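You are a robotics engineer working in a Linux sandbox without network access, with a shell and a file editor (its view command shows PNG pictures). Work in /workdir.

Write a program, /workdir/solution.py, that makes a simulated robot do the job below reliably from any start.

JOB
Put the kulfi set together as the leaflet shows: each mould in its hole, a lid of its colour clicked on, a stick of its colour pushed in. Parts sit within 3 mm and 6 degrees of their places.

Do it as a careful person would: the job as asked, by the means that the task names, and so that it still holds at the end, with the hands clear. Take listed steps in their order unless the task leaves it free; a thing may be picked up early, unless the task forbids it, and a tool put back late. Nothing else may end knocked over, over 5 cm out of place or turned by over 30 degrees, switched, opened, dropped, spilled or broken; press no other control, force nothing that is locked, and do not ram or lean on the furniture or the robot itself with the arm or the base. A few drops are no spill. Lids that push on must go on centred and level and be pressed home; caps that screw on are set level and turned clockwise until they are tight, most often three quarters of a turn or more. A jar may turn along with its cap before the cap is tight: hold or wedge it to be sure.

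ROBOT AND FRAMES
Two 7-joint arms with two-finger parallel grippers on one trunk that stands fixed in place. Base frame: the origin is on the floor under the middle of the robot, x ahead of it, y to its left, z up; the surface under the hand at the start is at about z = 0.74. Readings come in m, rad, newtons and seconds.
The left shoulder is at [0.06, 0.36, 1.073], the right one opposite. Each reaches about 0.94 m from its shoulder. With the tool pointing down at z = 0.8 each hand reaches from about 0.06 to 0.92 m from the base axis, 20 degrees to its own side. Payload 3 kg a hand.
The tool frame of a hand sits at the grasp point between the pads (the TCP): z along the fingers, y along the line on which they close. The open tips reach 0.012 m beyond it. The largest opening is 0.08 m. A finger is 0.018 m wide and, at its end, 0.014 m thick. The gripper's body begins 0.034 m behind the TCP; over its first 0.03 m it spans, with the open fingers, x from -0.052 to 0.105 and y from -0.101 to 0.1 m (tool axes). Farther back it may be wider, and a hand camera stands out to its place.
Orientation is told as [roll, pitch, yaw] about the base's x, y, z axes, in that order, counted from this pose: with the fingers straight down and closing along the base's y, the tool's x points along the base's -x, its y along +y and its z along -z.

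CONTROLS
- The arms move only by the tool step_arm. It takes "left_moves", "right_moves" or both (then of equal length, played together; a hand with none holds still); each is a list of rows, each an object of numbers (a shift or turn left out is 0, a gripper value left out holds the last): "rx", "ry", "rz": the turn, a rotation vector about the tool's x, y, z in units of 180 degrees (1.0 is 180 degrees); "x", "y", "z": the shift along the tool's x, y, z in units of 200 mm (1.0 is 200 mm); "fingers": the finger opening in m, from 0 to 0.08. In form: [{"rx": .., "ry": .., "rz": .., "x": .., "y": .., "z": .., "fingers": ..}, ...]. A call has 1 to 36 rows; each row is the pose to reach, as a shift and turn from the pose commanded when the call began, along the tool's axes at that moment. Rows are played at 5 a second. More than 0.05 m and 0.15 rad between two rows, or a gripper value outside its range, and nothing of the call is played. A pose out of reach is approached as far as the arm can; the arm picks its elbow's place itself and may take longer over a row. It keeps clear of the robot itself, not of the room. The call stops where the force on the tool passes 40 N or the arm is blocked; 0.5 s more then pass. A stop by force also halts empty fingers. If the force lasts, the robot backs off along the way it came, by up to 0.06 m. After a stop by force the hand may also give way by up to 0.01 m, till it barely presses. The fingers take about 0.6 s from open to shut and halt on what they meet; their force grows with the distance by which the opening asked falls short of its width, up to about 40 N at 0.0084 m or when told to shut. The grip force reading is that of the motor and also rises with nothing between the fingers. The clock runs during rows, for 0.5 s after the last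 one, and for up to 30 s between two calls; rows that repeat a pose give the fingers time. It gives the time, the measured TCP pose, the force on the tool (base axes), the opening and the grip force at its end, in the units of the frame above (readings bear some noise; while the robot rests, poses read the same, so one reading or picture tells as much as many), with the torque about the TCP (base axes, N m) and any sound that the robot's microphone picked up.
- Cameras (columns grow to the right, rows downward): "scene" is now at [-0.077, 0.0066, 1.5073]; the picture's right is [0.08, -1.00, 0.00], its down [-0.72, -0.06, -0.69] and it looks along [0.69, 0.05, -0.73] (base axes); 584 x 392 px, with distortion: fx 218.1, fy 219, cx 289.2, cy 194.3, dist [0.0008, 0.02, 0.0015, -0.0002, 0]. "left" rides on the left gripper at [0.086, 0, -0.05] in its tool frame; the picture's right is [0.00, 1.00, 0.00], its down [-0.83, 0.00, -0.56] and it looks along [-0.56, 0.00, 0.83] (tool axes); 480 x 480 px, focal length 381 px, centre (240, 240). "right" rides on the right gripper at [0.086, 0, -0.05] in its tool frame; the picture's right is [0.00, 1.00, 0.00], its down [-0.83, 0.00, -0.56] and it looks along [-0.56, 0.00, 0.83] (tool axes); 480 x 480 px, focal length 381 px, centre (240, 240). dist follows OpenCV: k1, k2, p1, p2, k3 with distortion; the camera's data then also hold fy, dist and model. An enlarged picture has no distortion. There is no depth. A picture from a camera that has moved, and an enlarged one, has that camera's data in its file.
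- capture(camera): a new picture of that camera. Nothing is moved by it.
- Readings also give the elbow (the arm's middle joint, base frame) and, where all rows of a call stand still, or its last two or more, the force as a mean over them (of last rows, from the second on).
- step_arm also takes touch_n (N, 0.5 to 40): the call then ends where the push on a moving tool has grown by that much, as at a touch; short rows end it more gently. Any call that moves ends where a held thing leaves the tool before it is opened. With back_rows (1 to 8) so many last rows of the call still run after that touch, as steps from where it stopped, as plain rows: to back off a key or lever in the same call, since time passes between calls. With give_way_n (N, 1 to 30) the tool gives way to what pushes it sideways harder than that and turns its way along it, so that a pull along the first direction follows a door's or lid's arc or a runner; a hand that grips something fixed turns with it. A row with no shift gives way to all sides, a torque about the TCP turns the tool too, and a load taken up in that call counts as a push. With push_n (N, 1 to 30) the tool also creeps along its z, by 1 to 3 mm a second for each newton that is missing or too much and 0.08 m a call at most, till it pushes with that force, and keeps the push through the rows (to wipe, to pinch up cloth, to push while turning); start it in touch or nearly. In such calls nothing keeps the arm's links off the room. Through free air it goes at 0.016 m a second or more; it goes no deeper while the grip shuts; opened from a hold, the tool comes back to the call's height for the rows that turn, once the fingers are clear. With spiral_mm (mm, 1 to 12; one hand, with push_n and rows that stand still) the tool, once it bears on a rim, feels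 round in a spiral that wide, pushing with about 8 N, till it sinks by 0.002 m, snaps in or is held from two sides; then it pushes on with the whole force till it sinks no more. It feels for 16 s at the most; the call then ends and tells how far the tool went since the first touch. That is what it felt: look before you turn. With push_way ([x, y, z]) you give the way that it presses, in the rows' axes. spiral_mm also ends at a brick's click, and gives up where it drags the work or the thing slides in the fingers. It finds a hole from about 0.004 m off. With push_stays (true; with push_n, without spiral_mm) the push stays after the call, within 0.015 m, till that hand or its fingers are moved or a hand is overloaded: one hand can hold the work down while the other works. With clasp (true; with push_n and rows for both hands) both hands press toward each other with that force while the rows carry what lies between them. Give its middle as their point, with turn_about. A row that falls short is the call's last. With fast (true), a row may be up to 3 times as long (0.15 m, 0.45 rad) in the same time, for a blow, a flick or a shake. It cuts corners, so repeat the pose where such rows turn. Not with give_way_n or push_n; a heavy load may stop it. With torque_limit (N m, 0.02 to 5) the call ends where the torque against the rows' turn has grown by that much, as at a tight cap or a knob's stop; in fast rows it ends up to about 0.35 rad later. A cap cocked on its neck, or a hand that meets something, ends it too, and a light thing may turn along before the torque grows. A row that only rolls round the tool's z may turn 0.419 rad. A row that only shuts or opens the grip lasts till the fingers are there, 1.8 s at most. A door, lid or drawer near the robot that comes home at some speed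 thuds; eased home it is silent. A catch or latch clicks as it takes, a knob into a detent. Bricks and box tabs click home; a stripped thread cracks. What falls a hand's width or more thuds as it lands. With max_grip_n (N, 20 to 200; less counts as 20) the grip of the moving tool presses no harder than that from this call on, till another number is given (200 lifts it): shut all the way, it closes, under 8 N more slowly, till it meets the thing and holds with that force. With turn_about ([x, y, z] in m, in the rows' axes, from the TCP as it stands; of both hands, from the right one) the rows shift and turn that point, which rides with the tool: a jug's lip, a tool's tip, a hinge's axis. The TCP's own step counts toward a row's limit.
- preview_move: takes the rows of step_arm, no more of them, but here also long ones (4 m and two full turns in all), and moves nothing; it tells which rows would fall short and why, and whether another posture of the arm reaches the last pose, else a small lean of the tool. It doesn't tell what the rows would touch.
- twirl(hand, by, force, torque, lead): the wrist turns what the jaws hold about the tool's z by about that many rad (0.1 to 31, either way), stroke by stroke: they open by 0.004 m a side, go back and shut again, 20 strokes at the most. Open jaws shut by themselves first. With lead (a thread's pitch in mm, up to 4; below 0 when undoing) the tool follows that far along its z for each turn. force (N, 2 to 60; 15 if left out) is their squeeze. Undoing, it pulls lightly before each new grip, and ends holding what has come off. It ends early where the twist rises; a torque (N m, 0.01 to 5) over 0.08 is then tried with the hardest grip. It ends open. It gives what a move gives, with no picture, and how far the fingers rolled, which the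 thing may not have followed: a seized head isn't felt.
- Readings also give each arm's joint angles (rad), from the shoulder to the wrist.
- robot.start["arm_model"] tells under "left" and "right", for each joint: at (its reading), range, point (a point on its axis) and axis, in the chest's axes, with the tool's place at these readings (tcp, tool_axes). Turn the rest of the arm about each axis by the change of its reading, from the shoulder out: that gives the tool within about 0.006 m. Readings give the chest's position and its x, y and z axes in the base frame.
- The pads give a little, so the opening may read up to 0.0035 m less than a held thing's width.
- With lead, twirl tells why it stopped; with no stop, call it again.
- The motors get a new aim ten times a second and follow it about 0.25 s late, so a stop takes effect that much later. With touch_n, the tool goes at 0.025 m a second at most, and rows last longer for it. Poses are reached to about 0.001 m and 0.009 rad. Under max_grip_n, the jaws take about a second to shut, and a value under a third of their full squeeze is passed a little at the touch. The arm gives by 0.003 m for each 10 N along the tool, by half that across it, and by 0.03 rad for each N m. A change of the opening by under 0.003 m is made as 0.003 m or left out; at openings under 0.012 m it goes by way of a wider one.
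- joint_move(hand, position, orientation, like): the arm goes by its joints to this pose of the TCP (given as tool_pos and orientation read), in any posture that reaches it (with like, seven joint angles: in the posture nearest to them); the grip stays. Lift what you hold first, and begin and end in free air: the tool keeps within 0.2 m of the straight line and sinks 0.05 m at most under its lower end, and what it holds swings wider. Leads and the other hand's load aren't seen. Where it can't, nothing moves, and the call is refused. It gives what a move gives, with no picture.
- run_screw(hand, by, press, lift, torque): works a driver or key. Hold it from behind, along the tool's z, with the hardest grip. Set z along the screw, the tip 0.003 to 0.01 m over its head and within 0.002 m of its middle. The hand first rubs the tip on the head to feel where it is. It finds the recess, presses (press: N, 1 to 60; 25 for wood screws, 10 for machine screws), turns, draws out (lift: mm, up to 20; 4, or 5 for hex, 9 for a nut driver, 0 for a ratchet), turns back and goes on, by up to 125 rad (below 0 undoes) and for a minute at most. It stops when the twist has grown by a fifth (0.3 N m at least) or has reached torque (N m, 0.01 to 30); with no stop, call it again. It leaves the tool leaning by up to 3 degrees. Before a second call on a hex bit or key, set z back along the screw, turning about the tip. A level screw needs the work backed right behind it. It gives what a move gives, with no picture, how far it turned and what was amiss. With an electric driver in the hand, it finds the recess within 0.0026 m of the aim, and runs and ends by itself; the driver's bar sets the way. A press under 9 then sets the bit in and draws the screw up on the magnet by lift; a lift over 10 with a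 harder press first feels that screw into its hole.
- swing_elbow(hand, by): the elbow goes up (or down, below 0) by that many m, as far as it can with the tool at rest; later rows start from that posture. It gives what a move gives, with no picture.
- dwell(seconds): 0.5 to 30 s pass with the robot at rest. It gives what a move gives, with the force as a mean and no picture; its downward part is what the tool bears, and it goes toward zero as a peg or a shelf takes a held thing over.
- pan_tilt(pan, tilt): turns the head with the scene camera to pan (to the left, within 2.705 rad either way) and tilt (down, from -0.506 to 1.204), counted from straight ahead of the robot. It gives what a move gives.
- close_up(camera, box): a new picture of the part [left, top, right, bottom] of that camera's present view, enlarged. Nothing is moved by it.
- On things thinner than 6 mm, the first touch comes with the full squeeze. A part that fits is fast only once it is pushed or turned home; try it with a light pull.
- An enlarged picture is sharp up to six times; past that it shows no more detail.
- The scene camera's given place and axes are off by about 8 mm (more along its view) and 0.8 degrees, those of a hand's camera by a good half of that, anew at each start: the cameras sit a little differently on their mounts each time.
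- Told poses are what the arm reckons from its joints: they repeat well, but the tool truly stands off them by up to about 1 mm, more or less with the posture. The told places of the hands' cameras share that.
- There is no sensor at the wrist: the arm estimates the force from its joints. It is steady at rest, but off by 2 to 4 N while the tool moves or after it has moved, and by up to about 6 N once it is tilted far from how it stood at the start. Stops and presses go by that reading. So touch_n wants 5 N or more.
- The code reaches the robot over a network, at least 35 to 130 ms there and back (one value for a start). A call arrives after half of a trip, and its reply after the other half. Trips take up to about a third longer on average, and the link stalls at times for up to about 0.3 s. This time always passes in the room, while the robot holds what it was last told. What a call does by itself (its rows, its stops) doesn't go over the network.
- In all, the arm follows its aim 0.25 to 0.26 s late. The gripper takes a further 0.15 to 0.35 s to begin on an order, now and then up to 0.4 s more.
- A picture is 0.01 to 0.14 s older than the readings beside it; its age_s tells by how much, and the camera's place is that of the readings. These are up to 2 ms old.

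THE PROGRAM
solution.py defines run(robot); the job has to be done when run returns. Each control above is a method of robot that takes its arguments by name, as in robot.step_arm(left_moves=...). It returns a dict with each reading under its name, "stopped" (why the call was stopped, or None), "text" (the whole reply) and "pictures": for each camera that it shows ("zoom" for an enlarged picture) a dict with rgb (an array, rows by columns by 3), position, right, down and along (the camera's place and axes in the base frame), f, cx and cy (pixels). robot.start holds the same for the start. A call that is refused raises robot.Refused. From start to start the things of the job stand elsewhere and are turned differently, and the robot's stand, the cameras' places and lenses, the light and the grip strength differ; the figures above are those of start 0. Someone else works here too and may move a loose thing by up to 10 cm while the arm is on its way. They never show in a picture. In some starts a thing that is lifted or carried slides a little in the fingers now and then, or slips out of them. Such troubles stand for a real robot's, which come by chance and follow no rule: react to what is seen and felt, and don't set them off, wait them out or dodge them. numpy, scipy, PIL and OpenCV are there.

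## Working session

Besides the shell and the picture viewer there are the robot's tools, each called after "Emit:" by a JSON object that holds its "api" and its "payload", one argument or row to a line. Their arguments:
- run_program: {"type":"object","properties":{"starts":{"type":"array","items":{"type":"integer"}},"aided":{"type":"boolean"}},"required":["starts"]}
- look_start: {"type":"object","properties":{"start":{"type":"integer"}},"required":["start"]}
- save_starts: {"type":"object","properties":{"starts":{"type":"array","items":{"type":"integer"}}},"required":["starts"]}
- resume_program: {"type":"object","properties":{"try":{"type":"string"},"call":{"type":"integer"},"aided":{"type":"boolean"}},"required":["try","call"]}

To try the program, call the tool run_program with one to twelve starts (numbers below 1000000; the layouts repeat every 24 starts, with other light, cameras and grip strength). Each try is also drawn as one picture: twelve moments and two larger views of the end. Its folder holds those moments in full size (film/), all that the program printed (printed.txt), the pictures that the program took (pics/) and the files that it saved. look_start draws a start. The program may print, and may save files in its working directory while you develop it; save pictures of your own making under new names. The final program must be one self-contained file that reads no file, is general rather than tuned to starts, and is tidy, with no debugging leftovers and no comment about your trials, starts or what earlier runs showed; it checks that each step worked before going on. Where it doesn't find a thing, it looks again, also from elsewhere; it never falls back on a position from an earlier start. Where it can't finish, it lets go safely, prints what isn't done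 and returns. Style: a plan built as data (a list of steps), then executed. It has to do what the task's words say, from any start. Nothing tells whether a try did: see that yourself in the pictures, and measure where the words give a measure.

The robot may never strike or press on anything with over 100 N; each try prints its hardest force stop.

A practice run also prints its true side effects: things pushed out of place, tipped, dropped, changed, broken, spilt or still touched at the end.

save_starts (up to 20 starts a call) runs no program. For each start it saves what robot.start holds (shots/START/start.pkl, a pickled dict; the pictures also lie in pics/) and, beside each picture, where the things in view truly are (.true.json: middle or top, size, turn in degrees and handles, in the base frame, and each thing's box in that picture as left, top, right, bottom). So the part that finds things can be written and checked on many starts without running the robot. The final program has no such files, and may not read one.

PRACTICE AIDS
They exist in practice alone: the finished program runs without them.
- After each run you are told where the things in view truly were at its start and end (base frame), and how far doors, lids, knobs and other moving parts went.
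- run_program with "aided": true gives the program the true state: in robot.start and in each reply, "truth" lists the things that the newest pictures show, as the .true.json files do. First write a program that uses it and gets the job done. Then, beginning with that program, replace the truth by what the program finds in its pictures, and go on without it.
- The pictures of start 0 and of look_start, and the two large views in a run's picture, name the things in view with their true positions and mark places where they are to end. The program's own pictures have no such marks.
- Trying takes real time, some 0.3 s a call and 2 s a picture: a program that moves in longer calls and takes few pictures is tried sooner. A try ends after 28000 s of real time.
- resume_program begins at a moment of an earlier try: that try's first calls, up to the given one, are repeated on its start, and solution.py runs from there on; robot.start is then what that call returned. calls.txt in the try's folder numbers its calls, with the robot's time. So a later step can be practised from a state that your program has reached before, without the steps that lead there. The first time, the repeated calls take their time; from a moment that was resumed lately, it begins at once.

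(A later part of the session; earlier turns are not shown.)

```bash
cd /workdir && cat src/b_vision.py
```

```text
# ---------------------------------------------------------------- pictures

CAMERA_AT = np.array([0.0865, 0.0, -0.05])   # in the tool's axes
CAMERA_AXES = np.array([[0, -0.8269, -0.5623], [1, 0, 0], [0, -0.5623, 0.8269]])
GRID = 0.002


class View:
    """A hand camera's picture; `mount` is that camera's error (shift, turn) in its own axes."""

    def __init__(self, picture, mount, gap):
        self.mount = mount
        self.f = picture["f"]
        self.centre = np.array([picture["cx"], picture["cy"]]) - 0.5
        self.told_at = np.array(picture["position"], float)
        told = np.array([picture[k] for k in ("right", "down", "along")], float).T
        self.told_axes = Rotation.from_matrix(told).as_matrix()
        self.tool_axes = Rotation.from_matrix(told @ CAMERA_AXES.T).as_matrix()
        self.tool_at = self.told_at - self.tool_axes @ CAMERA_AT
        self.gap = gap
        self.rgb = self._balanced(picture["rgb"])
        self.labels = self._labelled()
        self._blind = None, None

    @property
    def at(self):
        return self.told_at + self.told_axes @ self.mount[:3]

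    @property
    def axes(self):
        return self.told_axes @ turn(self.mount[3:])

    @property
    def blind(self):
        """Mask of what the fingers hide."""
        mount, mask = self._blind
        if mask is None or np.abs(mount - self.mount).max() > 0.0005:
            self._blind = mount, mask = self.mount.copy(), self._fingers()
        return mask

    def local(self, points):
        return (points - self.at) @ self.axes

    def project(self, points):
        local = self.local(points)
        return self.centre + self.f * local[..., :2] / np.maximum(local[..., 2:], 1e-3)

    def on_plane(self, pixels, z):
        rays = np.c_[(np.atleast_2d(pixels) - self.centre) / self.f, np.ones(np.size(pixels) // 2)]
        rays = rays @ self.axes.T
        return self.at + rays * (z - self.at[2]) / rays[:, 2:]

    def from_above(self, image, z, fill):
        """The image laid onto the level plane at z, over the work area (rows x, columns y)."""
        corner = np.array([WORK_AREA[0], WORK_AREA[2], z]) - self.at
        lens = np.array([[self.f, 0, self.centre[0]], [0, self.f, self.centre[1]], [0, 0, 1]])
        warp = lens @ self.axes.T @ np.array([[0, GRID, 0], [GRID, 0, 0], corner]).T
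        size = (round((WORK_AREA[3] - WORK_AREA[2]) / GRID), round((WORK_AREA[1] - WORK_AREA[0]) / GRID))
        flat = cv2.warpPerspective(image, warp, size, borderValue=fill,
                                   flags=cv2.INTER_NEAREST | cv2.WARP_INVERSE_MAP)
        depth = warp[2, 0] * np.arange(size[0]) + warp[2, 1] * np.arange(size[1])[:, None] + warp[2, 2]
        flat[depth < 0.02] = fill
        return flat

    def covered(self, *clouds):
        """Mask of the convex hulls of some clouds of points."""
        mask = np.zeros(self.labels.shape, np.uint8)
        for cloud in clouds:
            if self.local(cloud)[:, 2].min() > 0.005:
                cv2.fillConvexPoly(mask, cv2.convexHull(np.int32(np.round(self.project(cloud)))), 1)
        return mask > 0

    @staticmethod
    def _balanced(rgb):
        rgb = rgb.astype(np.float32)
        some = rgb[::4, ::4].reshape(-1, 3) + 1
        some = some[some.min(1) > 35]
        grey = np.ones(3, np.float32) * 100
        for limit in (0.33, 0.12):
            scaled = some / grey
            dull = 1 - scaled.min(1) / scaled.max(1) < limit
            if dull.sum() > 100:
                level = some[dull].mean(1, keepdims=True)
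                grey = np.median(some[dull] / level, axis=0) * np.median(level)
        return (rgb / grey).astype(np.float32)

    def _labelled(self):
        hue, saturation, value = cv2.split(cv2.cvtColor(cv2.GaussianBlur(self.rgb, (0, 0), 0.7),
                                                        cv2.COLOR_RGB2HSV))
        hues, least = np.array(list(PAINTS.values()), np.float32).T
        off = np.abs((hue[..., None] - hues + 180) % 360 - 180)
        nearest = off.argmin(-1)
        painted = (off.min(-1) < 21) & (saturation > least[nearest]) & (saturation * value > 0.07)
        return np.where(painted, nearest + 1, GREY).astype(np.uint8)

    def _fingers(self):
        clouds = []
        for side in (1, -1):
            for ends in (((0.012, 0.0, 0.015), (-0.007, 0.0, 0.015)),
                         ((-0.007, 0.008, 0.015), (-0.034, 0.016, 0.027))):
                cloud = [[x, side * (self.gap / 2 + y), z] for z, inner, outer in ends
                         for y in (inner, outer) for x in (-0.010, 0.010)]
                clouds.append(self.tool_at + np.array(cloud) @ self.tool_axes.T)
        calibrated = np.any(self.mount)
        margin = 9 if calibrated else 61
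        return cv2.dilate(self.covered(*clouds).astype(np.uint8), np.ones((margin, margin))) > 0


def sample(image, pixels, fill=0, smooth=False):
    pixels = np.clip(pixels, -9, 9999).astype(np.float32)
    return cv2.remap(image, pixels[..., 0], pixels[..., 1],
                     cv2.INTER_LINEAR if smooth else cv2.INTER_NEAREST, borderValue=fill)


# ---------------------------------------------------------------- fitting outlines

def circle(radius, z, count=60):
    angles = np.linspace(0, 2 * np.pi, count, endpoint=False)
    return np.c_[radius * np.cos(angles), radius * np.sin(angles), np.full(count, z)]


def pieces(thing):
    """The thing's convex pieces as clouds of points in the base frame."""
    if thing.kind == "stand":
        corners = itertools.product((-1, 1), (-1, 1), (0, 1))
        return [thing.to_base(np.array(list(corners)) * [*STAND_HALF, HEIGHT["stand"]])]
    return [thing.to_base(np.vstack([circle(*c) for c in piece])) for piece in SHAPES[thing.kind]]


def part_outline(part, view):
    """Points on the part's silhouette, and its outward normals there in the picture."""
    clouds = pieces(part)
    flats = [view.project(cloud) for cloud in clouds]
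    orders = [cv2.convexHull(np.float32(flat), returnPoints=False)[:, 0] for flat in flats]
    points, normals, owners = [], [], []
    borders = []
    for k, (cloud, flat, order) in enumerate(zip(clouds, flats, orders)):
        start, end = order, np.roll(order, -1)
        sides = flat[end] - flat[start]
        lengths = np.linalg.norm(sides, axis=1) + 1e-9
        outward = np.c_[sides[:, 1], -sides[:, 0]] / lengths[:, None]
        borders.append((outward, np.sum(outward * flat[start], axis=1)))
        ends = np.cumsum(lengths)
        marks = np.arange(0.5, ends[-1], max(2.5, ends[-1] / 160))
        side = np.searchsorted(ends, marks)
        rest = ((ends[side] - marks) / lengths[side])[:, None]
        points.append(cloud[start[side]] * rest + cloud[end[side]] * (1 - rest))
        normals.append(outward[side])
        owners.append(np.full(len(side), k))
    points, normals, owners = map(np.concatenate, (points, normals, owners))
    flat = view.project(points)
    keep = np.ones(len(points), bool)
    for k, (outward, limits) in enumerate(borders):
        keep &= (owners == k) | ((flat @ outward.T - limits).max(1) > 2)
    return points[keep], normals[keep]


def brinks(thing, points, walls, view):
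    """Of the points on a top's edges, those whose walls face away from the camera, with normals."""
    points, walls = thing.to_base(points), walls @ thing.axes.T
    away = np.sum(walls * unit(points - view.at), axis=1) > -0.03
    points, walls = points[away], walls[away]
    flat = view.project(points)
    along = view.project(points + np.cross(thing.axis, walls) * 1e-3) - flat
    normals = unit(np.c_[along[:, 1], -along[:, 0]] + 1e-12)
    sides = np.sum(normals * (view.project(points + walls * 1e-3) - flat), axis=1)
    return points, normals * np.where(sides < 0, -1, 1)[:, None]


def mouth_outline(mould, view):
    ring = circle(1.0, 0.0, 100)
    return brinks(mould, ring * MOUTH_RADIUS + UP * HEIGHT["mould"], -ring, view)


def stand_outline(stand, view):
    top = HEIGHT["stand"]
    ring = circle(1.0, 0.0, 36)
    points = [np.r_[hole, top] + ring * HOLE_RADIUS for hole in HOLES]
    walls = [-ring] * len(HOLES)
    for k, sign in itertools.product((0, 1), (1, -1)):
        edge = np.full((30, 3), top)
        edge[:, k] = sign * STAND_HALF[k]
        edge[:, 1 - k] = np.linspace(-0.95, 0.95, 30) * STAND_HALF[1 - k]
        points.append(edge)
        walls.append(np.tile(np.eye(3)[k] * sign, (30, 1)))
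    return brinks(stand, np.vstack(points), np.vstack(walls), view)


def find_edges(thing, view, reach):
    """Looks across the thing's outline, up to `reach` (m) to each side, for its true edge.

    Gives the outline's points that show, their normals, how far out (px) the edge lies,
    and whether one was found.
    """
    found = [(np.zeros((0, 3)), np.zeros((0, 2)), np.zeros(0), np.zeros(0, bool))]
    middle = thing.at(HEIGHT[thing.kind] / 2)
    depth = view.local(middle)[2]
    size = (0.14 if thing.kind == "stand" else 0.05) * view.f / max(depth, 1e-3)
    if depth > 0.055 and np.abs(view.project(middle) - view.centre).max() < view.centre.max() + size:
        outlines = [stand_outline if thing.kind == "stand" else part_outline]
        if thing.kind == "mould" and depth < 0.25 and thing.axis @ unit(view.at - thing.at(0.08)) > 0.2:
            outlines.append(mouth_outline)
        found += [edges_along(outline, thing, view, reach, view.f / depth) for outline in outlines]
    return [np.concatenate(column) for column in zip(*filter(None, found))]


def edges_along(outline, thing, view, reach, scale):
    points, normals = outline(thing, view)
    if len(points) < 6:
        return None
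    paint = LABEL.get(thing.colour, GREY)
    blind = view.blind.astype(np.uint8)
    flat = view.project(points)
    tests = flat[:, None] + normals[:, None] * np.array([-4, 0, 4])[:, None]
    shows = ~sample(blind, tests, 1).any(1) & (view.local(points)[:, 2] > 0.03)
    shows &= np.isin(sample(view.labels, tests)[:, 0], (GREY, paint, LABEL["wood"] if paint else GREY))
    if shows.sum() < 6:
        return None
    points, normals, flat = points[shows], normals[shows], flat[shows]

    span = max(2.5, reach * scale)
    pad = max(8, round(0.008 * scale))   # this and the shifts below count half pixels
    steps = np.arange(-2 * np.ceil(span) - pad, 2 * np.ceil(span) + pad + 1) / 2
    line = flat[:, None] + normals[:, None] * steps[:, None]
    aside = normals[:, None, ::-1] * [1, -1]
    colour = sum(sample(view.rgb, line + aside * k, smooth=True) for k in (-1, 0, 1)) / 3
    own = sample(view.labels, line, UNSEEN) == paint
    hidden = sample(blind, line, 1) > 0

    def shifted(values, by):
        return values[:, pad + by:len(steps) - pad + by]

    fall = shifted(colour, -2) - shifted(colour, 2)
    if outline is stand_outline:
        strength = fall.mean(-1)
        right = shifted(own, -6) & (shifted(colour, -6).min(-1) > 0.75)
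    elif outline is mouth_outline:
        strength = fall.mean(-1)
        right = shifted(own, -3)
    else:
        chroma = fall - fall.mean(-1, keepdims=True)
        strength = np.linalg.norm(chroma, axis=-1) + 0.5 * np.abs(fall.mean(-1))
        # A mould's glossy wall turns grey toward its outline, so its colour may lie farther in.
        depths = (3, 6, pad // 2, pad) if thing.kind == "mould" else (3, 6)
        right = np.any([shifted(own, -by) for by in depths], axis=0) & ~shifted(own, 4) & ~shifted(own, 7)
    right &= ~shifted(hidden, -4) & ~shifted(hidden, 4) & (strength > 0.035)
    right[:, 1:-1] &= (strength[:, 1:-1] >= strength[:, :-2]) & (strength[:, 1:-1] >= strength[:, 2:])
    right[:, [0, -1]] = False
    steps = steps[pad:-pad]
    score = right * np.sqrt(np.abs(strength)) * np.exp(-0.7 * (steps / span) ** 2)
    rows, best = np.arange(len(points)), np.clip(score.argmax(1), 1, len(steps) - 2)
    before, peak, after = (strength[rows, best + k] for k in (-1, 0, 1))
    between = np.clip(0.25 * (after - before) / np.maximum(2 * peak - before - after, 1e-6), -0.5, 0.5)
    return points, normals, steps[best] + between, score.max(1) > 0


def fit(things, views, slack, reaches=(0.006, 0.003, 0.0015, 0.001), frame=np.eye(3), mounts=False):
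    """Moves copies of the things so that their outlines match the pictures.

    `slack` is how far each may be off: three shifts and three turns along `frame`, or a
    function of the thing that gives these.  With `mounts`, the cameras' mounts are fitted too.
    """
    things = [replace(thing) for thing in things]
    cameras = list({id(view.mount): view.mount for view in views}.values()) if mounts else []
    slacks = [slack(thing) if callable(slack) else slack for thing in things]
    slacks += [[0.006] * 3 + [0.012] * 3] * len(cameras)
    stiffness = 1 / np.maximum(np.ravel(slacks), 1e-7) ** 2
    moved = np.r_[np.zeros(6 * len(things)), np.ravel(cameras)]
    for reach in reaches:
        blocks = []
        for (k, thing), view in itertools.product(enumerate(things), views):
            points, normals, offsets, found = find_edges(thing, view, reach)
            if found.sum() < 6:
                continue
            points, normals, local = points[found], normals[found], view.local(points[found])
            slope = np.c_[normals, -np.sum(normals * local[:, :2], axis=1) / local[:, 2]]
            slope *= view.f / local[:, 2:]
            in_base = slope @ view.axes.T
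            arms = points - thing.at(HEIGHT[thing.kind] / 2)
            rows = np.c_[in_base @ frame, np.cross(arms, in_base) @ frame]
            columns = np.arange(6) + 6 * k
            for c, camera in enumerate(cameras):
                if camera is view.mount:
                    rows = np.c_[rows, -slope, -np.cross(local, slope)]
                    columns = np.r_[columns, np.arange(6) + 6 * (len(things) + c)]
            spread = max(0.6, 0.35 * reach * view.f / local[:, 2].mean())
            blocks.append((rows, columns, offsets[found], spread))
        step = np.zeros(len(moved))
        for softness in (3, 1.5, 1, 1):
            matrix, pull = np.diag(stiffness), -stiffness * moved
            for rows, columns, offsets, spread in blocks:
                misses = (offsets - rows @ step[columns]) / (spread * softness)
                weights = min(1, 40 / len(rows)) / spread ** 2 / (1 + misses ** 2) ** 2
                matrix[np.ix_(columns, columns)] += rows.T @ (rows * weights[:, None])
                pull[columns] += rows.T @ (offsets * weights)
            step = np.linalg.solve(matrix, pull)
        moved += step
        for thing, change in zip(things, step.reshape(-1, 6)):
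            middle = thing.at(HEIGHT[thing.kind] / 2) + frame @ change[:3]
            thing.axes = turn(frame @ change[3:]) @ thing.axes
            thing.foot = middle - thing.axis * HEIGHT[thing.kind] / 2
        for camera, change in zip(cameras, step.reshape(-1, 6)[len(things):]):
            camera += change
    for thing in things:
        thing.support = support(thing, views)
    return things


def support(thing, views, within=0.0012):
    """The share of the thing's outline that lies on edges of its colour."""
    hits, shown = 0, 0
    for view in views:
        points, _, offsets, found = find_edges(thing, view, within)
        if len(points):
            limit = np.maximum(1.5, within * view.f / view.local(points)[:, 2])
            hits += np.sum(found & (np.abs(offsets) < limit))
            shown += len(points)
    return hits / (shown + 10)


def standing(thing):
    """The slack of a thing that stands where it belongs: on the table or in the rack."""
    if thing.kind == "stand":
        return [0.02, 0.02, 0, 0, 0, 0.2]
    return [0.02, 0.02, 0, 0.03, 0.03, 0] if thing.kind == "stick" else [0.02, 0.02, 0, 0, 0, 0]


# ---------------------------------------------------------------- finding things

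# Discs (radius, height) well inside each part.
CORES = {"mould": [(0.012, 0.030), (0.015, 0.055), (0.018, 0.078)],
         "lid": [(0.021, 0.002), (0.022, 0.010)],
         "stick": [(0.004, 0.063), (0.004, 0.075), (0.004, 0.087)]}


def grid_point(row, column, z):
    return np.array([WORK_AREA[0] + row * GRID, WORK_AREA[2] + column * GRID, z])


def disc(radius):
    reach = round(radius / GRID)
    kernel = np.hypot(*np.mgrid[-reach:reach + 1, -reach:reach + 1]) <= reach + 0.3
    return np.float32(kernel / kernel.sum())


def peaks(score, count, least):
    score = score.copy()
    for _ in range(count):
        row, column = np.unravel_index(score.argmax(), score.shape)
        if score[row, column] < least:
            return
        yield row, column
        cv2.circle(score, (int(column), int(row)), round(0.03 / GRID), 0, -1)


def best_places(views, images, z, masks, step):
    """Where a flat pattern at height z lies: (score, yaw, place), best first.

    `masks` gives the pattern's bright region and its darker ones, from its own coordinates.
    """
    total, count = 0, 0
    for view, image in zip(views, images):
        flat = view.from_above(np.where(view.blind, -1, image).astype(np.float32), z, -1)[::2, ::2]
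        total, count = total + flat.clip(0), count + (flat >= 0)
    mosaic = np.float32(total / (count + 0.05))
    cells = np.moveaxis(np.mgrid[-42:43, -42:43], 0, -1) * 2 * GRID
    options = []
    for yaw in np.radians(np.arange(0, 180, step)):
        bright, *darker = [cv2.filter2D(mosaic, -1, np.float32(mask / mask.sum()))
                           for mask in masks(cells @ turn(UP * yaw)[:2, :2])]
        score = np.prod([(bright - level).clip(0) for level in darker], axis=0)
        row, column = np.unravel_index(score.argmax(), score.shape)
        options.append((score.max(), yaw, grid_point(2 * row, 2 * column, TABLE)))
    return sorted(options, key=lambda option: -option[0])


def find_stand(views):
    """The white plate with six holes."""
    def masks(local):
        edge = (np.abs(local) - STAND_HALF).max(-1)
        hole = np.linalg.norm(local[:, :, None] - HOLES, axis=-1).min(-1) - HOLE_RADIUS
        return (edge < -0.003) & (hole > 0.003), hole < -0.003, (edge > 0.004) & (edge < 0.018)

    whites = [np.minimum(view.rgb.min(-1), 1.8) for view in views]
    stands = [Thing("stand", "white", foot, turn(UP * yaw))
              for _, yaw, foot in best_places(views, whites, TABLE + HEIGHT["stand"], masks, 6)[:3]]
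    return max(fit(stands, views, standing, (0.010, 0.006, 0.003, 0.0015)), key=lambda s: s.support)


def find_rack(views):
    """The wooden block that the sticks come in."""
    def masks(local):
        edge = (np.abs(local) - RACK_HALF).max(-1)
        return edge < 0, (edge > 0.002) & (edge < 0.016)

    woods = [view.labels == LABEL["wood"] for view in views]
    score, yaw, foot = best_places(views, woods, TABLE + HEIGHT["rack"], masks, 2)[0]
    return Thing("rack", "wood", foot, turn(UP * yaw), score)


def read_leaflet(view):
    """The leaflet's "from above" panel: its colours, row by row from the top left, and its pose."""
    discs = []
    for colour in COLOURS:
        mask = cv2.morphologyEx(np.uint8(view.labels == LABEL[colour]), cv2.MORPH_CLOSE, np.ones((3, 3)))
        for contour in cv2.findContours(mask, cv2.RETR_EXTERNAL, cv2.CHAIN_APPROX_NONE)[0]:
            area = cv2.contourArea(contour)
            if area > 60 and len(contour) > 5:
                centre, (short, long), _ = cv2.fitEllipse(contour)
                if abs(area - np.pi / 4 * short * long) < 0.05 * area and long < 2 * short:
                    discs.append((colour, np.array(centre), area))
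    lattice = np.array([[i, j, 0.0] for j in (0.5, -0.5) for i in (-1, 0, 1)]) * LEAFLET_PITCH
    for _, middle, area in discs:
        six = [d for d in discs if np.linalg.norm(d[1] - middle) < 2.7 * area ** 0.5 and 0.6 < d[2] / area < 1.6]
        if sorted(d[0] for d in six) != sorted(COLOURS):
            continue
        spots = view.on_plane(np.array([d[1] for d in six]), TABLE + LEAFLET_PANEL_Z)
        spots -= spots.mean(0)
        right = np.linalg.svd(spots)[2][0]
        right *= -np.sign(right[1])
        far_first = np.argsort(-spots @ np.cross(UP, right))
        order = [k for row in far_first.reshape(2, 3) for k in sorted(row, key=lambda k: spots[k] @ right)]
        pixels = np.array([six[k][1] for k in order])
        heights = TABLE + LEAFLET_PANEL_Z + lattice[:, 1] * np.cos(LEAFLET_LEAN)
        spots = np.array([view.on_plane(pixel, z)[0] for pixel, z in zip(pixels, heights)])
        right = unit(lattice[:, 0] @ spots)
        up = UP * np.cos(LEAFLET_LEAN) + np.cross(UP, right) * np.sin(LEAFLET_LEAN)
        panel = Thing("leaflet", "white", spots.mean(0), np.array([right, up, np.cross(right, up)]).T)
        if np.abs(panel.to_base(lattice) - spots).max() < 0.15 * LEAFLET_PITCH:
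            return [six[k][0] for k in order], panel
    return None


def find_parts(kind, colours, views, stand):
    """Upright loose parts: the places where all pictures agree on a colour, then their outlines."""
    labels = []
    for view in views:
        behind = view.covered(*pieces(stand)) & (view.labels == GREY) & (kind == "lid")
        labels.append(np.where(view.blind | behind, UNSEEN, view.labels).astype(np.uint8))
    votes = dict.fromkeys([GREY] + [LABEL[colour] for colour in colours], 0)
    for radius, height in CORES[kind]:
        z = TABLE + LOOSE_FOOT[kind] + height
        flats = np.array([view.from_above(image, z, UNSEEN) for view, image in zip(views, labels)])
        for label in votes:
            count = np.float32((flats == label).sum(0))
            votes[label] = votes[label] + cv2.filter2D(count, -1, disc(radius)) / len(CORES[kind])
    found = {}
    for colour in colours:
        own = votes[LABEL[colour]]
        guesses = [Thing(kind, colour, grid_point(row, column, TABLE + LOOSE_FOOT[kind]))
                   for row, column in peaks(own / (own + 2 * votes[GREY] + 1), 4, 0.2)]
        if guesses:
            found[colour] = max(fit(guesses, views, standing), key=lambda part: part.support)
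    return found
```

```bash
cd /workdir && cat dev/common.py && cat dev/t1.py && cat dev/t2.py && cat solution.py | head -150
```

```text
import numpy as np, cv2, pickle, time
from scipy.spatial.transform import Rotation as Rot
R0=np.diag([-1.,1.,-1.])
def rot_of(rpy): return Rot.from_euler('xyz',rpy).as_matrix()@R0
def ori(yaw,tilt=0): return rot_of([0,-np.radians(tilt),np.radians(yaw)])
CAM=np.array([0.0865,0,-0.05]); ALONG=np.array([-0.5623,0,0.8269])
LOG=[]
class Arm:
    def __init__(s,robot,side):
        s.r=robot; s.side=side; s.sync(robot.start)
    def sync(s,o):
        s.p=np.array(o[s.side+'_tool_pos'],float); s.R=rot_of(o[s.side+'_orientation']); s.o=o
    def rows(s,wps,step=0.045,astep=0.14,fingers=None):
        rows=[];p,R=s.p,s.R
        for q,Q in wps:
            q=np.array(q,float)
            rv=Rot.from_matrix(R.T@Q).as_rotvec()
            n=max(1,int(np.ceil(max(np.linalg.norm(q-p)/step,np.linalg.norm(rv)/astep))))
            for i in range(1,n+1):
                pi=p+(q-p)*i/n; Ri=R@Rot.from_rotvec(rv*i/n).as_matrix()
                d=s.R.T@(pi-s.p)/0.2; w=Rot.from_matrix(s.R.T@Ri).as_rotvec()/np.pi
                row=dict(x=d[0],y=d[1],z=d[2],rx=w[0],ry=w[1],rz=w[2])
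                if fingers is not None: row['fingers']=fingers
                rows.append({k:float(v) for k,v in row.items()})
            p,R=q,Q
        return rows,p,R
    def go(s,q,Q=None,fingers=None,step=0.045,fix=0,**kw):
        Q=s.R if Q is None else Q
        rows,p,R=s.rows([(q,Q)],step=step,fingers=fingers)
        o=s.r.step_arm(**{s.side+'_moves':rows},**kw)
        s.sync(o)
        if o['stopped']: print('STOP',o['stopped'])
        if fix: return s.go(q,Q,fix=fix-1)
        return o
    def grip(s,w,**kw):
        o=s.r.step_arm(**{s.side+'_moves':[dict(fingers=w)]},**kw); s.sync(o); return o
    def show(s,tag=''):
        o=s.o; k=s.side
        print(tag,'t',o['clock'],o[k+'_tool_pos'],o[k+'_orientation'],'F',o[k+'_contact_force'],'gap',o[k+'_finger_gap'],o[k+'_finger_force'],o['stopped'],{a:o[a] for a in o if not a.startswith(('left','right','chest','head','clock','text','pictures','truth','stopped','arm_model'))})
    def view(s,t,az,el,d):
        R=ori(az,55.8-el); return s.go(np.array(t)-R@ALONG*d-R@CAM,R)
    def snap(s,tag,t=None,half=60):
        o=s.r.capture(camera=s.side); p=o['pictures'][s.side]
        LOG.append((tag,s.side,p,s.p,s.R,o.get('truth')))
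        if t is not None:
            v=np.array(t)-p['position']; u=p['cx']+p['f']*(v@p['right'])/(v@p['along']); w=p['cy']+p['f']*(v@p['down'])/(v@p['along'])
            u=int(np.clip(u,half,480-half)); w=int(np.clip(w,half,480-half))
            o=s.r.close_up(camera=s.side,box=[u-half,w-half,u+half,w+half])
            LOG.append((tag+'_z',s.side,o['pictures']['zoom'],s.p,s.R,None))
        return o
def save(): pickle.dump(LOG,open('log.pkl','wb'))
def truth(robot,name):
    for t in robot.capture(camera='scene')['truth']:
        if t['name']==name: return t
import sys,pickle,time,glob
exec(open('/workdir/src/a_head.py').read()+open('/workdir/src/b_vision.py').read())
np.set_printoptions(precision=2,suppress=True,linewidth=160)
def load(run):
    L=pickle.load(open(run+'/log.pkl','rb')); T={}
    for e in L:
        for t in e[5] or []: T[t['name']]=t
    return L,T
def err(th,T):
    t=T.get(th.name if th.kind!='stand' else 'kulfi stand')
    return None if t is None else (th.at(HEIGHT[th.kind]/2)-t['centre'])[:2]*1e3
def calib(run,verbose=True):
    L,T=load(run); M={'left':np.zeros(6),'right':np.zeros(6)}
    t0=time.time()
    S=[View(e[2],M[e[1]],0.08) for e in L if e[0]=='survey']; C=[View(e[2],M[e[1]],0.08) for e in L if e[0]=='calib']
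    st=find_stand(S); things=[st]
    for k in('mould','lid'): things+=list(find_parts(k,COLOURS,S,st).values())
    if verbose: print('uncal',np.array([t.support for t in things]),'maxerr',max(np.abs(err(t,T)).max() for t in things if err(t,T) is not None),time.time()-t0)
    things=fit(things,S+C,standing,(0.012,0.008,0.005,0.003,0.0015,0.001),mounts=True)
    S=[View(e[2],M[e[1]],0.08) for e in L if e[0]=='survey']; C=[View(e[2],M[e[1]],0.08) for e in L if e[0]=='calib']
    return L,T,M,S,C,things
if __name__=='__main__':
  for run in sys.argv[1:]:
    t0=time.time()
    L,T,M,S,C,things=calib(run)
    for h in M: print(h,M[h][:3]*1e3,np.degrees(M[h][3:]))
    print('cal',np.array([t.support for t in things]),time.time()-t0)
    print(np.array([err(t,T) for t in things if err(t,T) is not None]).T)
    sk=list(find_parts('stick',COLOURS,S,things[0]).values())
    print(np.array([t.support for t in sk]),np.degrees([t.lean for t in sk]));print(np.array([err(t,T) for t in sk if err(t,T) is not None]).T)
exec(open('/workdir/dev/t1.py').read().split("if __name__")[0])
def overlay(v,things,scale=2,reach=0.001):
    im=cv2.resize(np.uint8(np.clip(v.rgb*110,0,255))[...,::-1],None,fx=scale,fy=scale,interpolation=cv2.INTER_CUBIC).copy()
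    b=cv2.resize(v.blind.astype(np.uint8),None,fx=scale,fy=scale,interpolation=cv2.INTER_NEAREST)
    cv2.drawContours(im,cv2.findContours(b,cv2.RETR_LIST,cv2.CHAIN_APPROX_SIMPLE)[0],-1,(255,0,255),1)
    for t in things:
        P,n,o,ok=find_edges(t,v,reach)
        if len(P)==0: continue
        for p,k in zip(v.project(P),ok):
            cv2.circle(im,tuple(np.int32(np.round((p+0.5)*scale-0.5))),1,(255,255,0) if k else (0,0,255),-1)
    return im
if __name__=='__main__':
  from collections import defaultdict
  B=defaultdict(list)
  for run in sys.argv[1:]:
    L,T,M,S,C,things=calib(run,False)
    for h,vs in (('left',C[:6]),('right',C[6:])):
        m0=M[h].copy()
        th=fit(things,vs,standing,(0.003,0.0015,0.001,0.001),mounts=True)
        print(h,m0[:3]*1e3,np.degrees(m0[3:]),'close only',M[h][:3]*1e3,np.degrees(M[h][3:]))
        for t in th:
            n=[find_edges(t,v,0.001)[3].sum() for v in vs]
            if sum(k>40 for k in n)>=5:
                print('  ',t.name,err(t,T),'per view',np.array([(fit([t],[v],standing)[0].foot-t.foot)[:2]*1e3 for v in vs]).round(1).tolist())
            for v in vs:
                P,nn,o,ok=find_edges(t,v,0.001)
                if ok.sum()>30:
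                    loc=(P-t.foot)@t.axes; d=v.local(P)[:,2]
                    for l,oo,dd in zip(loc[ok],o[ok],d[ok]):
                        key=(t.kind,round(l[2]/0.01)*10 if t.kind=='mould' else round(l[2]*1e3/5.5)*5.5 if t.kind=='lid' else int((np.abs(l[:2])>STAND_HALF-1e-4)@[1,2]))
                        B[key].append((oo,oo*dd/v.f*1e3))
  for k in sorted(B): print(k,len(B[k]),np.median(B[k],0),np.std(B[k],0))
  cv2.imwrite('/workdir/dev/v.png',np.hstack([overlay(C[5],things),overlay(C[10],things)]))
import numpy as np, cv2, pickle, time
from scipy.spatial.transform import Rotation as Rot
R0=np.diag([-1.,1.,-1.])
def rot_of(rpy): return Rot.from_euler('xyz',rpy).as_matrix()@R0
def ori(yaw,tilt=0): return rot_of([0,-np.radians(tilt),np.radians(yaw)])
CAM=np.array([0.0865,0,-0.05]); ALONG=np.array([-0.5623,0,0.8269])
LOG=[]
class Arm:
    def __init__(s,robot,side):
        s.r=robot; s.side=side; s.sync(robot.start)
    def sync(s,o):
        s.p=np.array(o[s.side+'_tool_pos'],float); s.R=rot_of(o[s.side+'_orientation']); s.o=o
    def rows(s,wps,step=0.045,astep=0.14,fingers=None):
        rows=[];p,R=s.p,s.R
        for q,Q in wps:
            q=np.array(q,float)
            rv=Rot.from_matrix(R.T@Q).as_rotvec()
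            n=max(1,int(np.ceil(max(np.linalg.norm(q-p)/step,np.linalg.norm(rv)/astep))))
            for i in range(1,n+1):
                pi=p+(q-p)*i/n; Ri=R@Rot.from_rotvec(rv*i/n).as_matrix()
                d=s.R.T@(pi-s.p)/0.2; w=Rot.from_matrix(s.R.T@Ri).as_rotvec()/np.pi
                row=dict(x=d[0],y=d[1],z=d[2],rx=w[0],ry=w[1],rz=w[2])
                if fingers is not None: row['fingers']=fingers
                rows.append({k:float(v) for k,v in row.items()})
            p,R=q,Q
        return rows,p,R
    def go(s,q,Q=None,fingers=None,step=0.045,fix=0,**kw):
        Q=s.R if Q is None else Q
        rows,p,R=s.rows([(q,Q)],step=step,fingers=fingers)
        o=s.r.step_arm(**{s.side+'_moves':rows},**kw)
        s.sync(o)
        if o['stopped']: print('STOP',o['stopped'])
        if fix: return s.go(q,Q,fix=fix-1)
        return o
    def grip(s,w,**kw):
        o=s.r.step_arm(**{s.side+'_moves':[dict(fingers=w)]},**kw); s.sync(o); return o
    def show(s,tag=''):
        o=s.o; k=s.side
        print(tag,'t',o['clock'],o[k+'_tool_pos'],o[k+'_orientation'],'F',o[k+'_contact_force'],'gap',o[k+'_finger_gap'],o[k+'_finger_force'],o['stopped'],{a:o[a] for a in o if not a.startswith(('left','right','chest','head','clock','text','pictures','truth','stopped','arm_model'))})
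    def view(s,t,az,el,d):
        R=ori(az,55.8-el); return s.go(np.array(t)-R@ALONG*d-R@CAM,R)
    def snap(s,tag,t=None,half=60):
        o=s.r.capture(camera=s.side); p=o['pictures'][s.side]
        LOG.append((tag,s.side,p,s.p,s.R,o.get('truth')))
        if t is not None:
            v=np.array(t)-p['position']; u=p['cx']+p['f']*(v@p['right'])/(v@p['along']); w=p['cy']+p['f']*(v@p['down'])/(v@p['along'])
            u=int(np.clip(u,half,480-half)); w=int(np.clip(w,half,480-half))
            o=s.r.close_up(camera=s.side,box=[u-half,w-half,u+half,w+half])
            LOG.append((tag+'_z',s.side,o['pictures']['zoom'],s.p,s.R,None))
        return o
def save(): pickle.dump(LOG,open('log.pkl','wb'))
def truth(robot,name):
    for t in robot.capture(camera='scene')['truth']:
        if t['name']==name: return t
def run(robot):
    L=Arm(robot,'left');R=Arm(robot,'right')
    def shot(A,cam,yaw,tilt,tag):
        Q=ori(yaw,tilt); A.go(np.array(cam)-Q@CAM,Q); return A.snap(tag)
    R.go([0.42,-0.45,1.12]); T={}
    for A,sg in((L,1),(R,-1)):
        for x,y,yaw in ((0.46,0.02,0),(0.60,0.12,10),(0.62,0.34,0),(0.50,0.52,-10),(0.44,0.28,0)):
            o=shot(A,[x,sg*y if sg>0 else -y+0.04,1.21],sg*yaw,-14,'survey')
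            for t in o['truth']: T[t['name']]=t
        kind='mould' if sg>0 else 'lid'
        c=min((t for n,t in T.items() if kind in n),key=lambda t:np.hypot(t['centre'][0]-0.62,t['centre'][1]-sg*0.27))['centre']
        c=np.array(c)
        for yaw,tilt,off,z in ((-70,0,(-.03,0),.89),(-30,-20,(0,.04),.90),(0,12,(-.05,-.03),.89),(35,-20,(.02,-.03),.93),(70,0,(0,.03),.88),(0,0,(-.06,0),.95)):
            Q=ori(yaw,tilt); cam_h=z+(Q@CAM)[2]-c[2]; al=Q@ALONG
            cam=c-al*cam_h/-al[2]+ori(yaw)@[-off[0],off[1],0]
            A.go(cam-Q@CAM,Q); A.snap('calib')
        A.go([0.42,sg*0.45,1.12],ori(0))
    o=robot.capture(camera='scene'); LOG.append(('scene','scene',o['pictures']['scene'],None,None,o['truth']))
    save()
```

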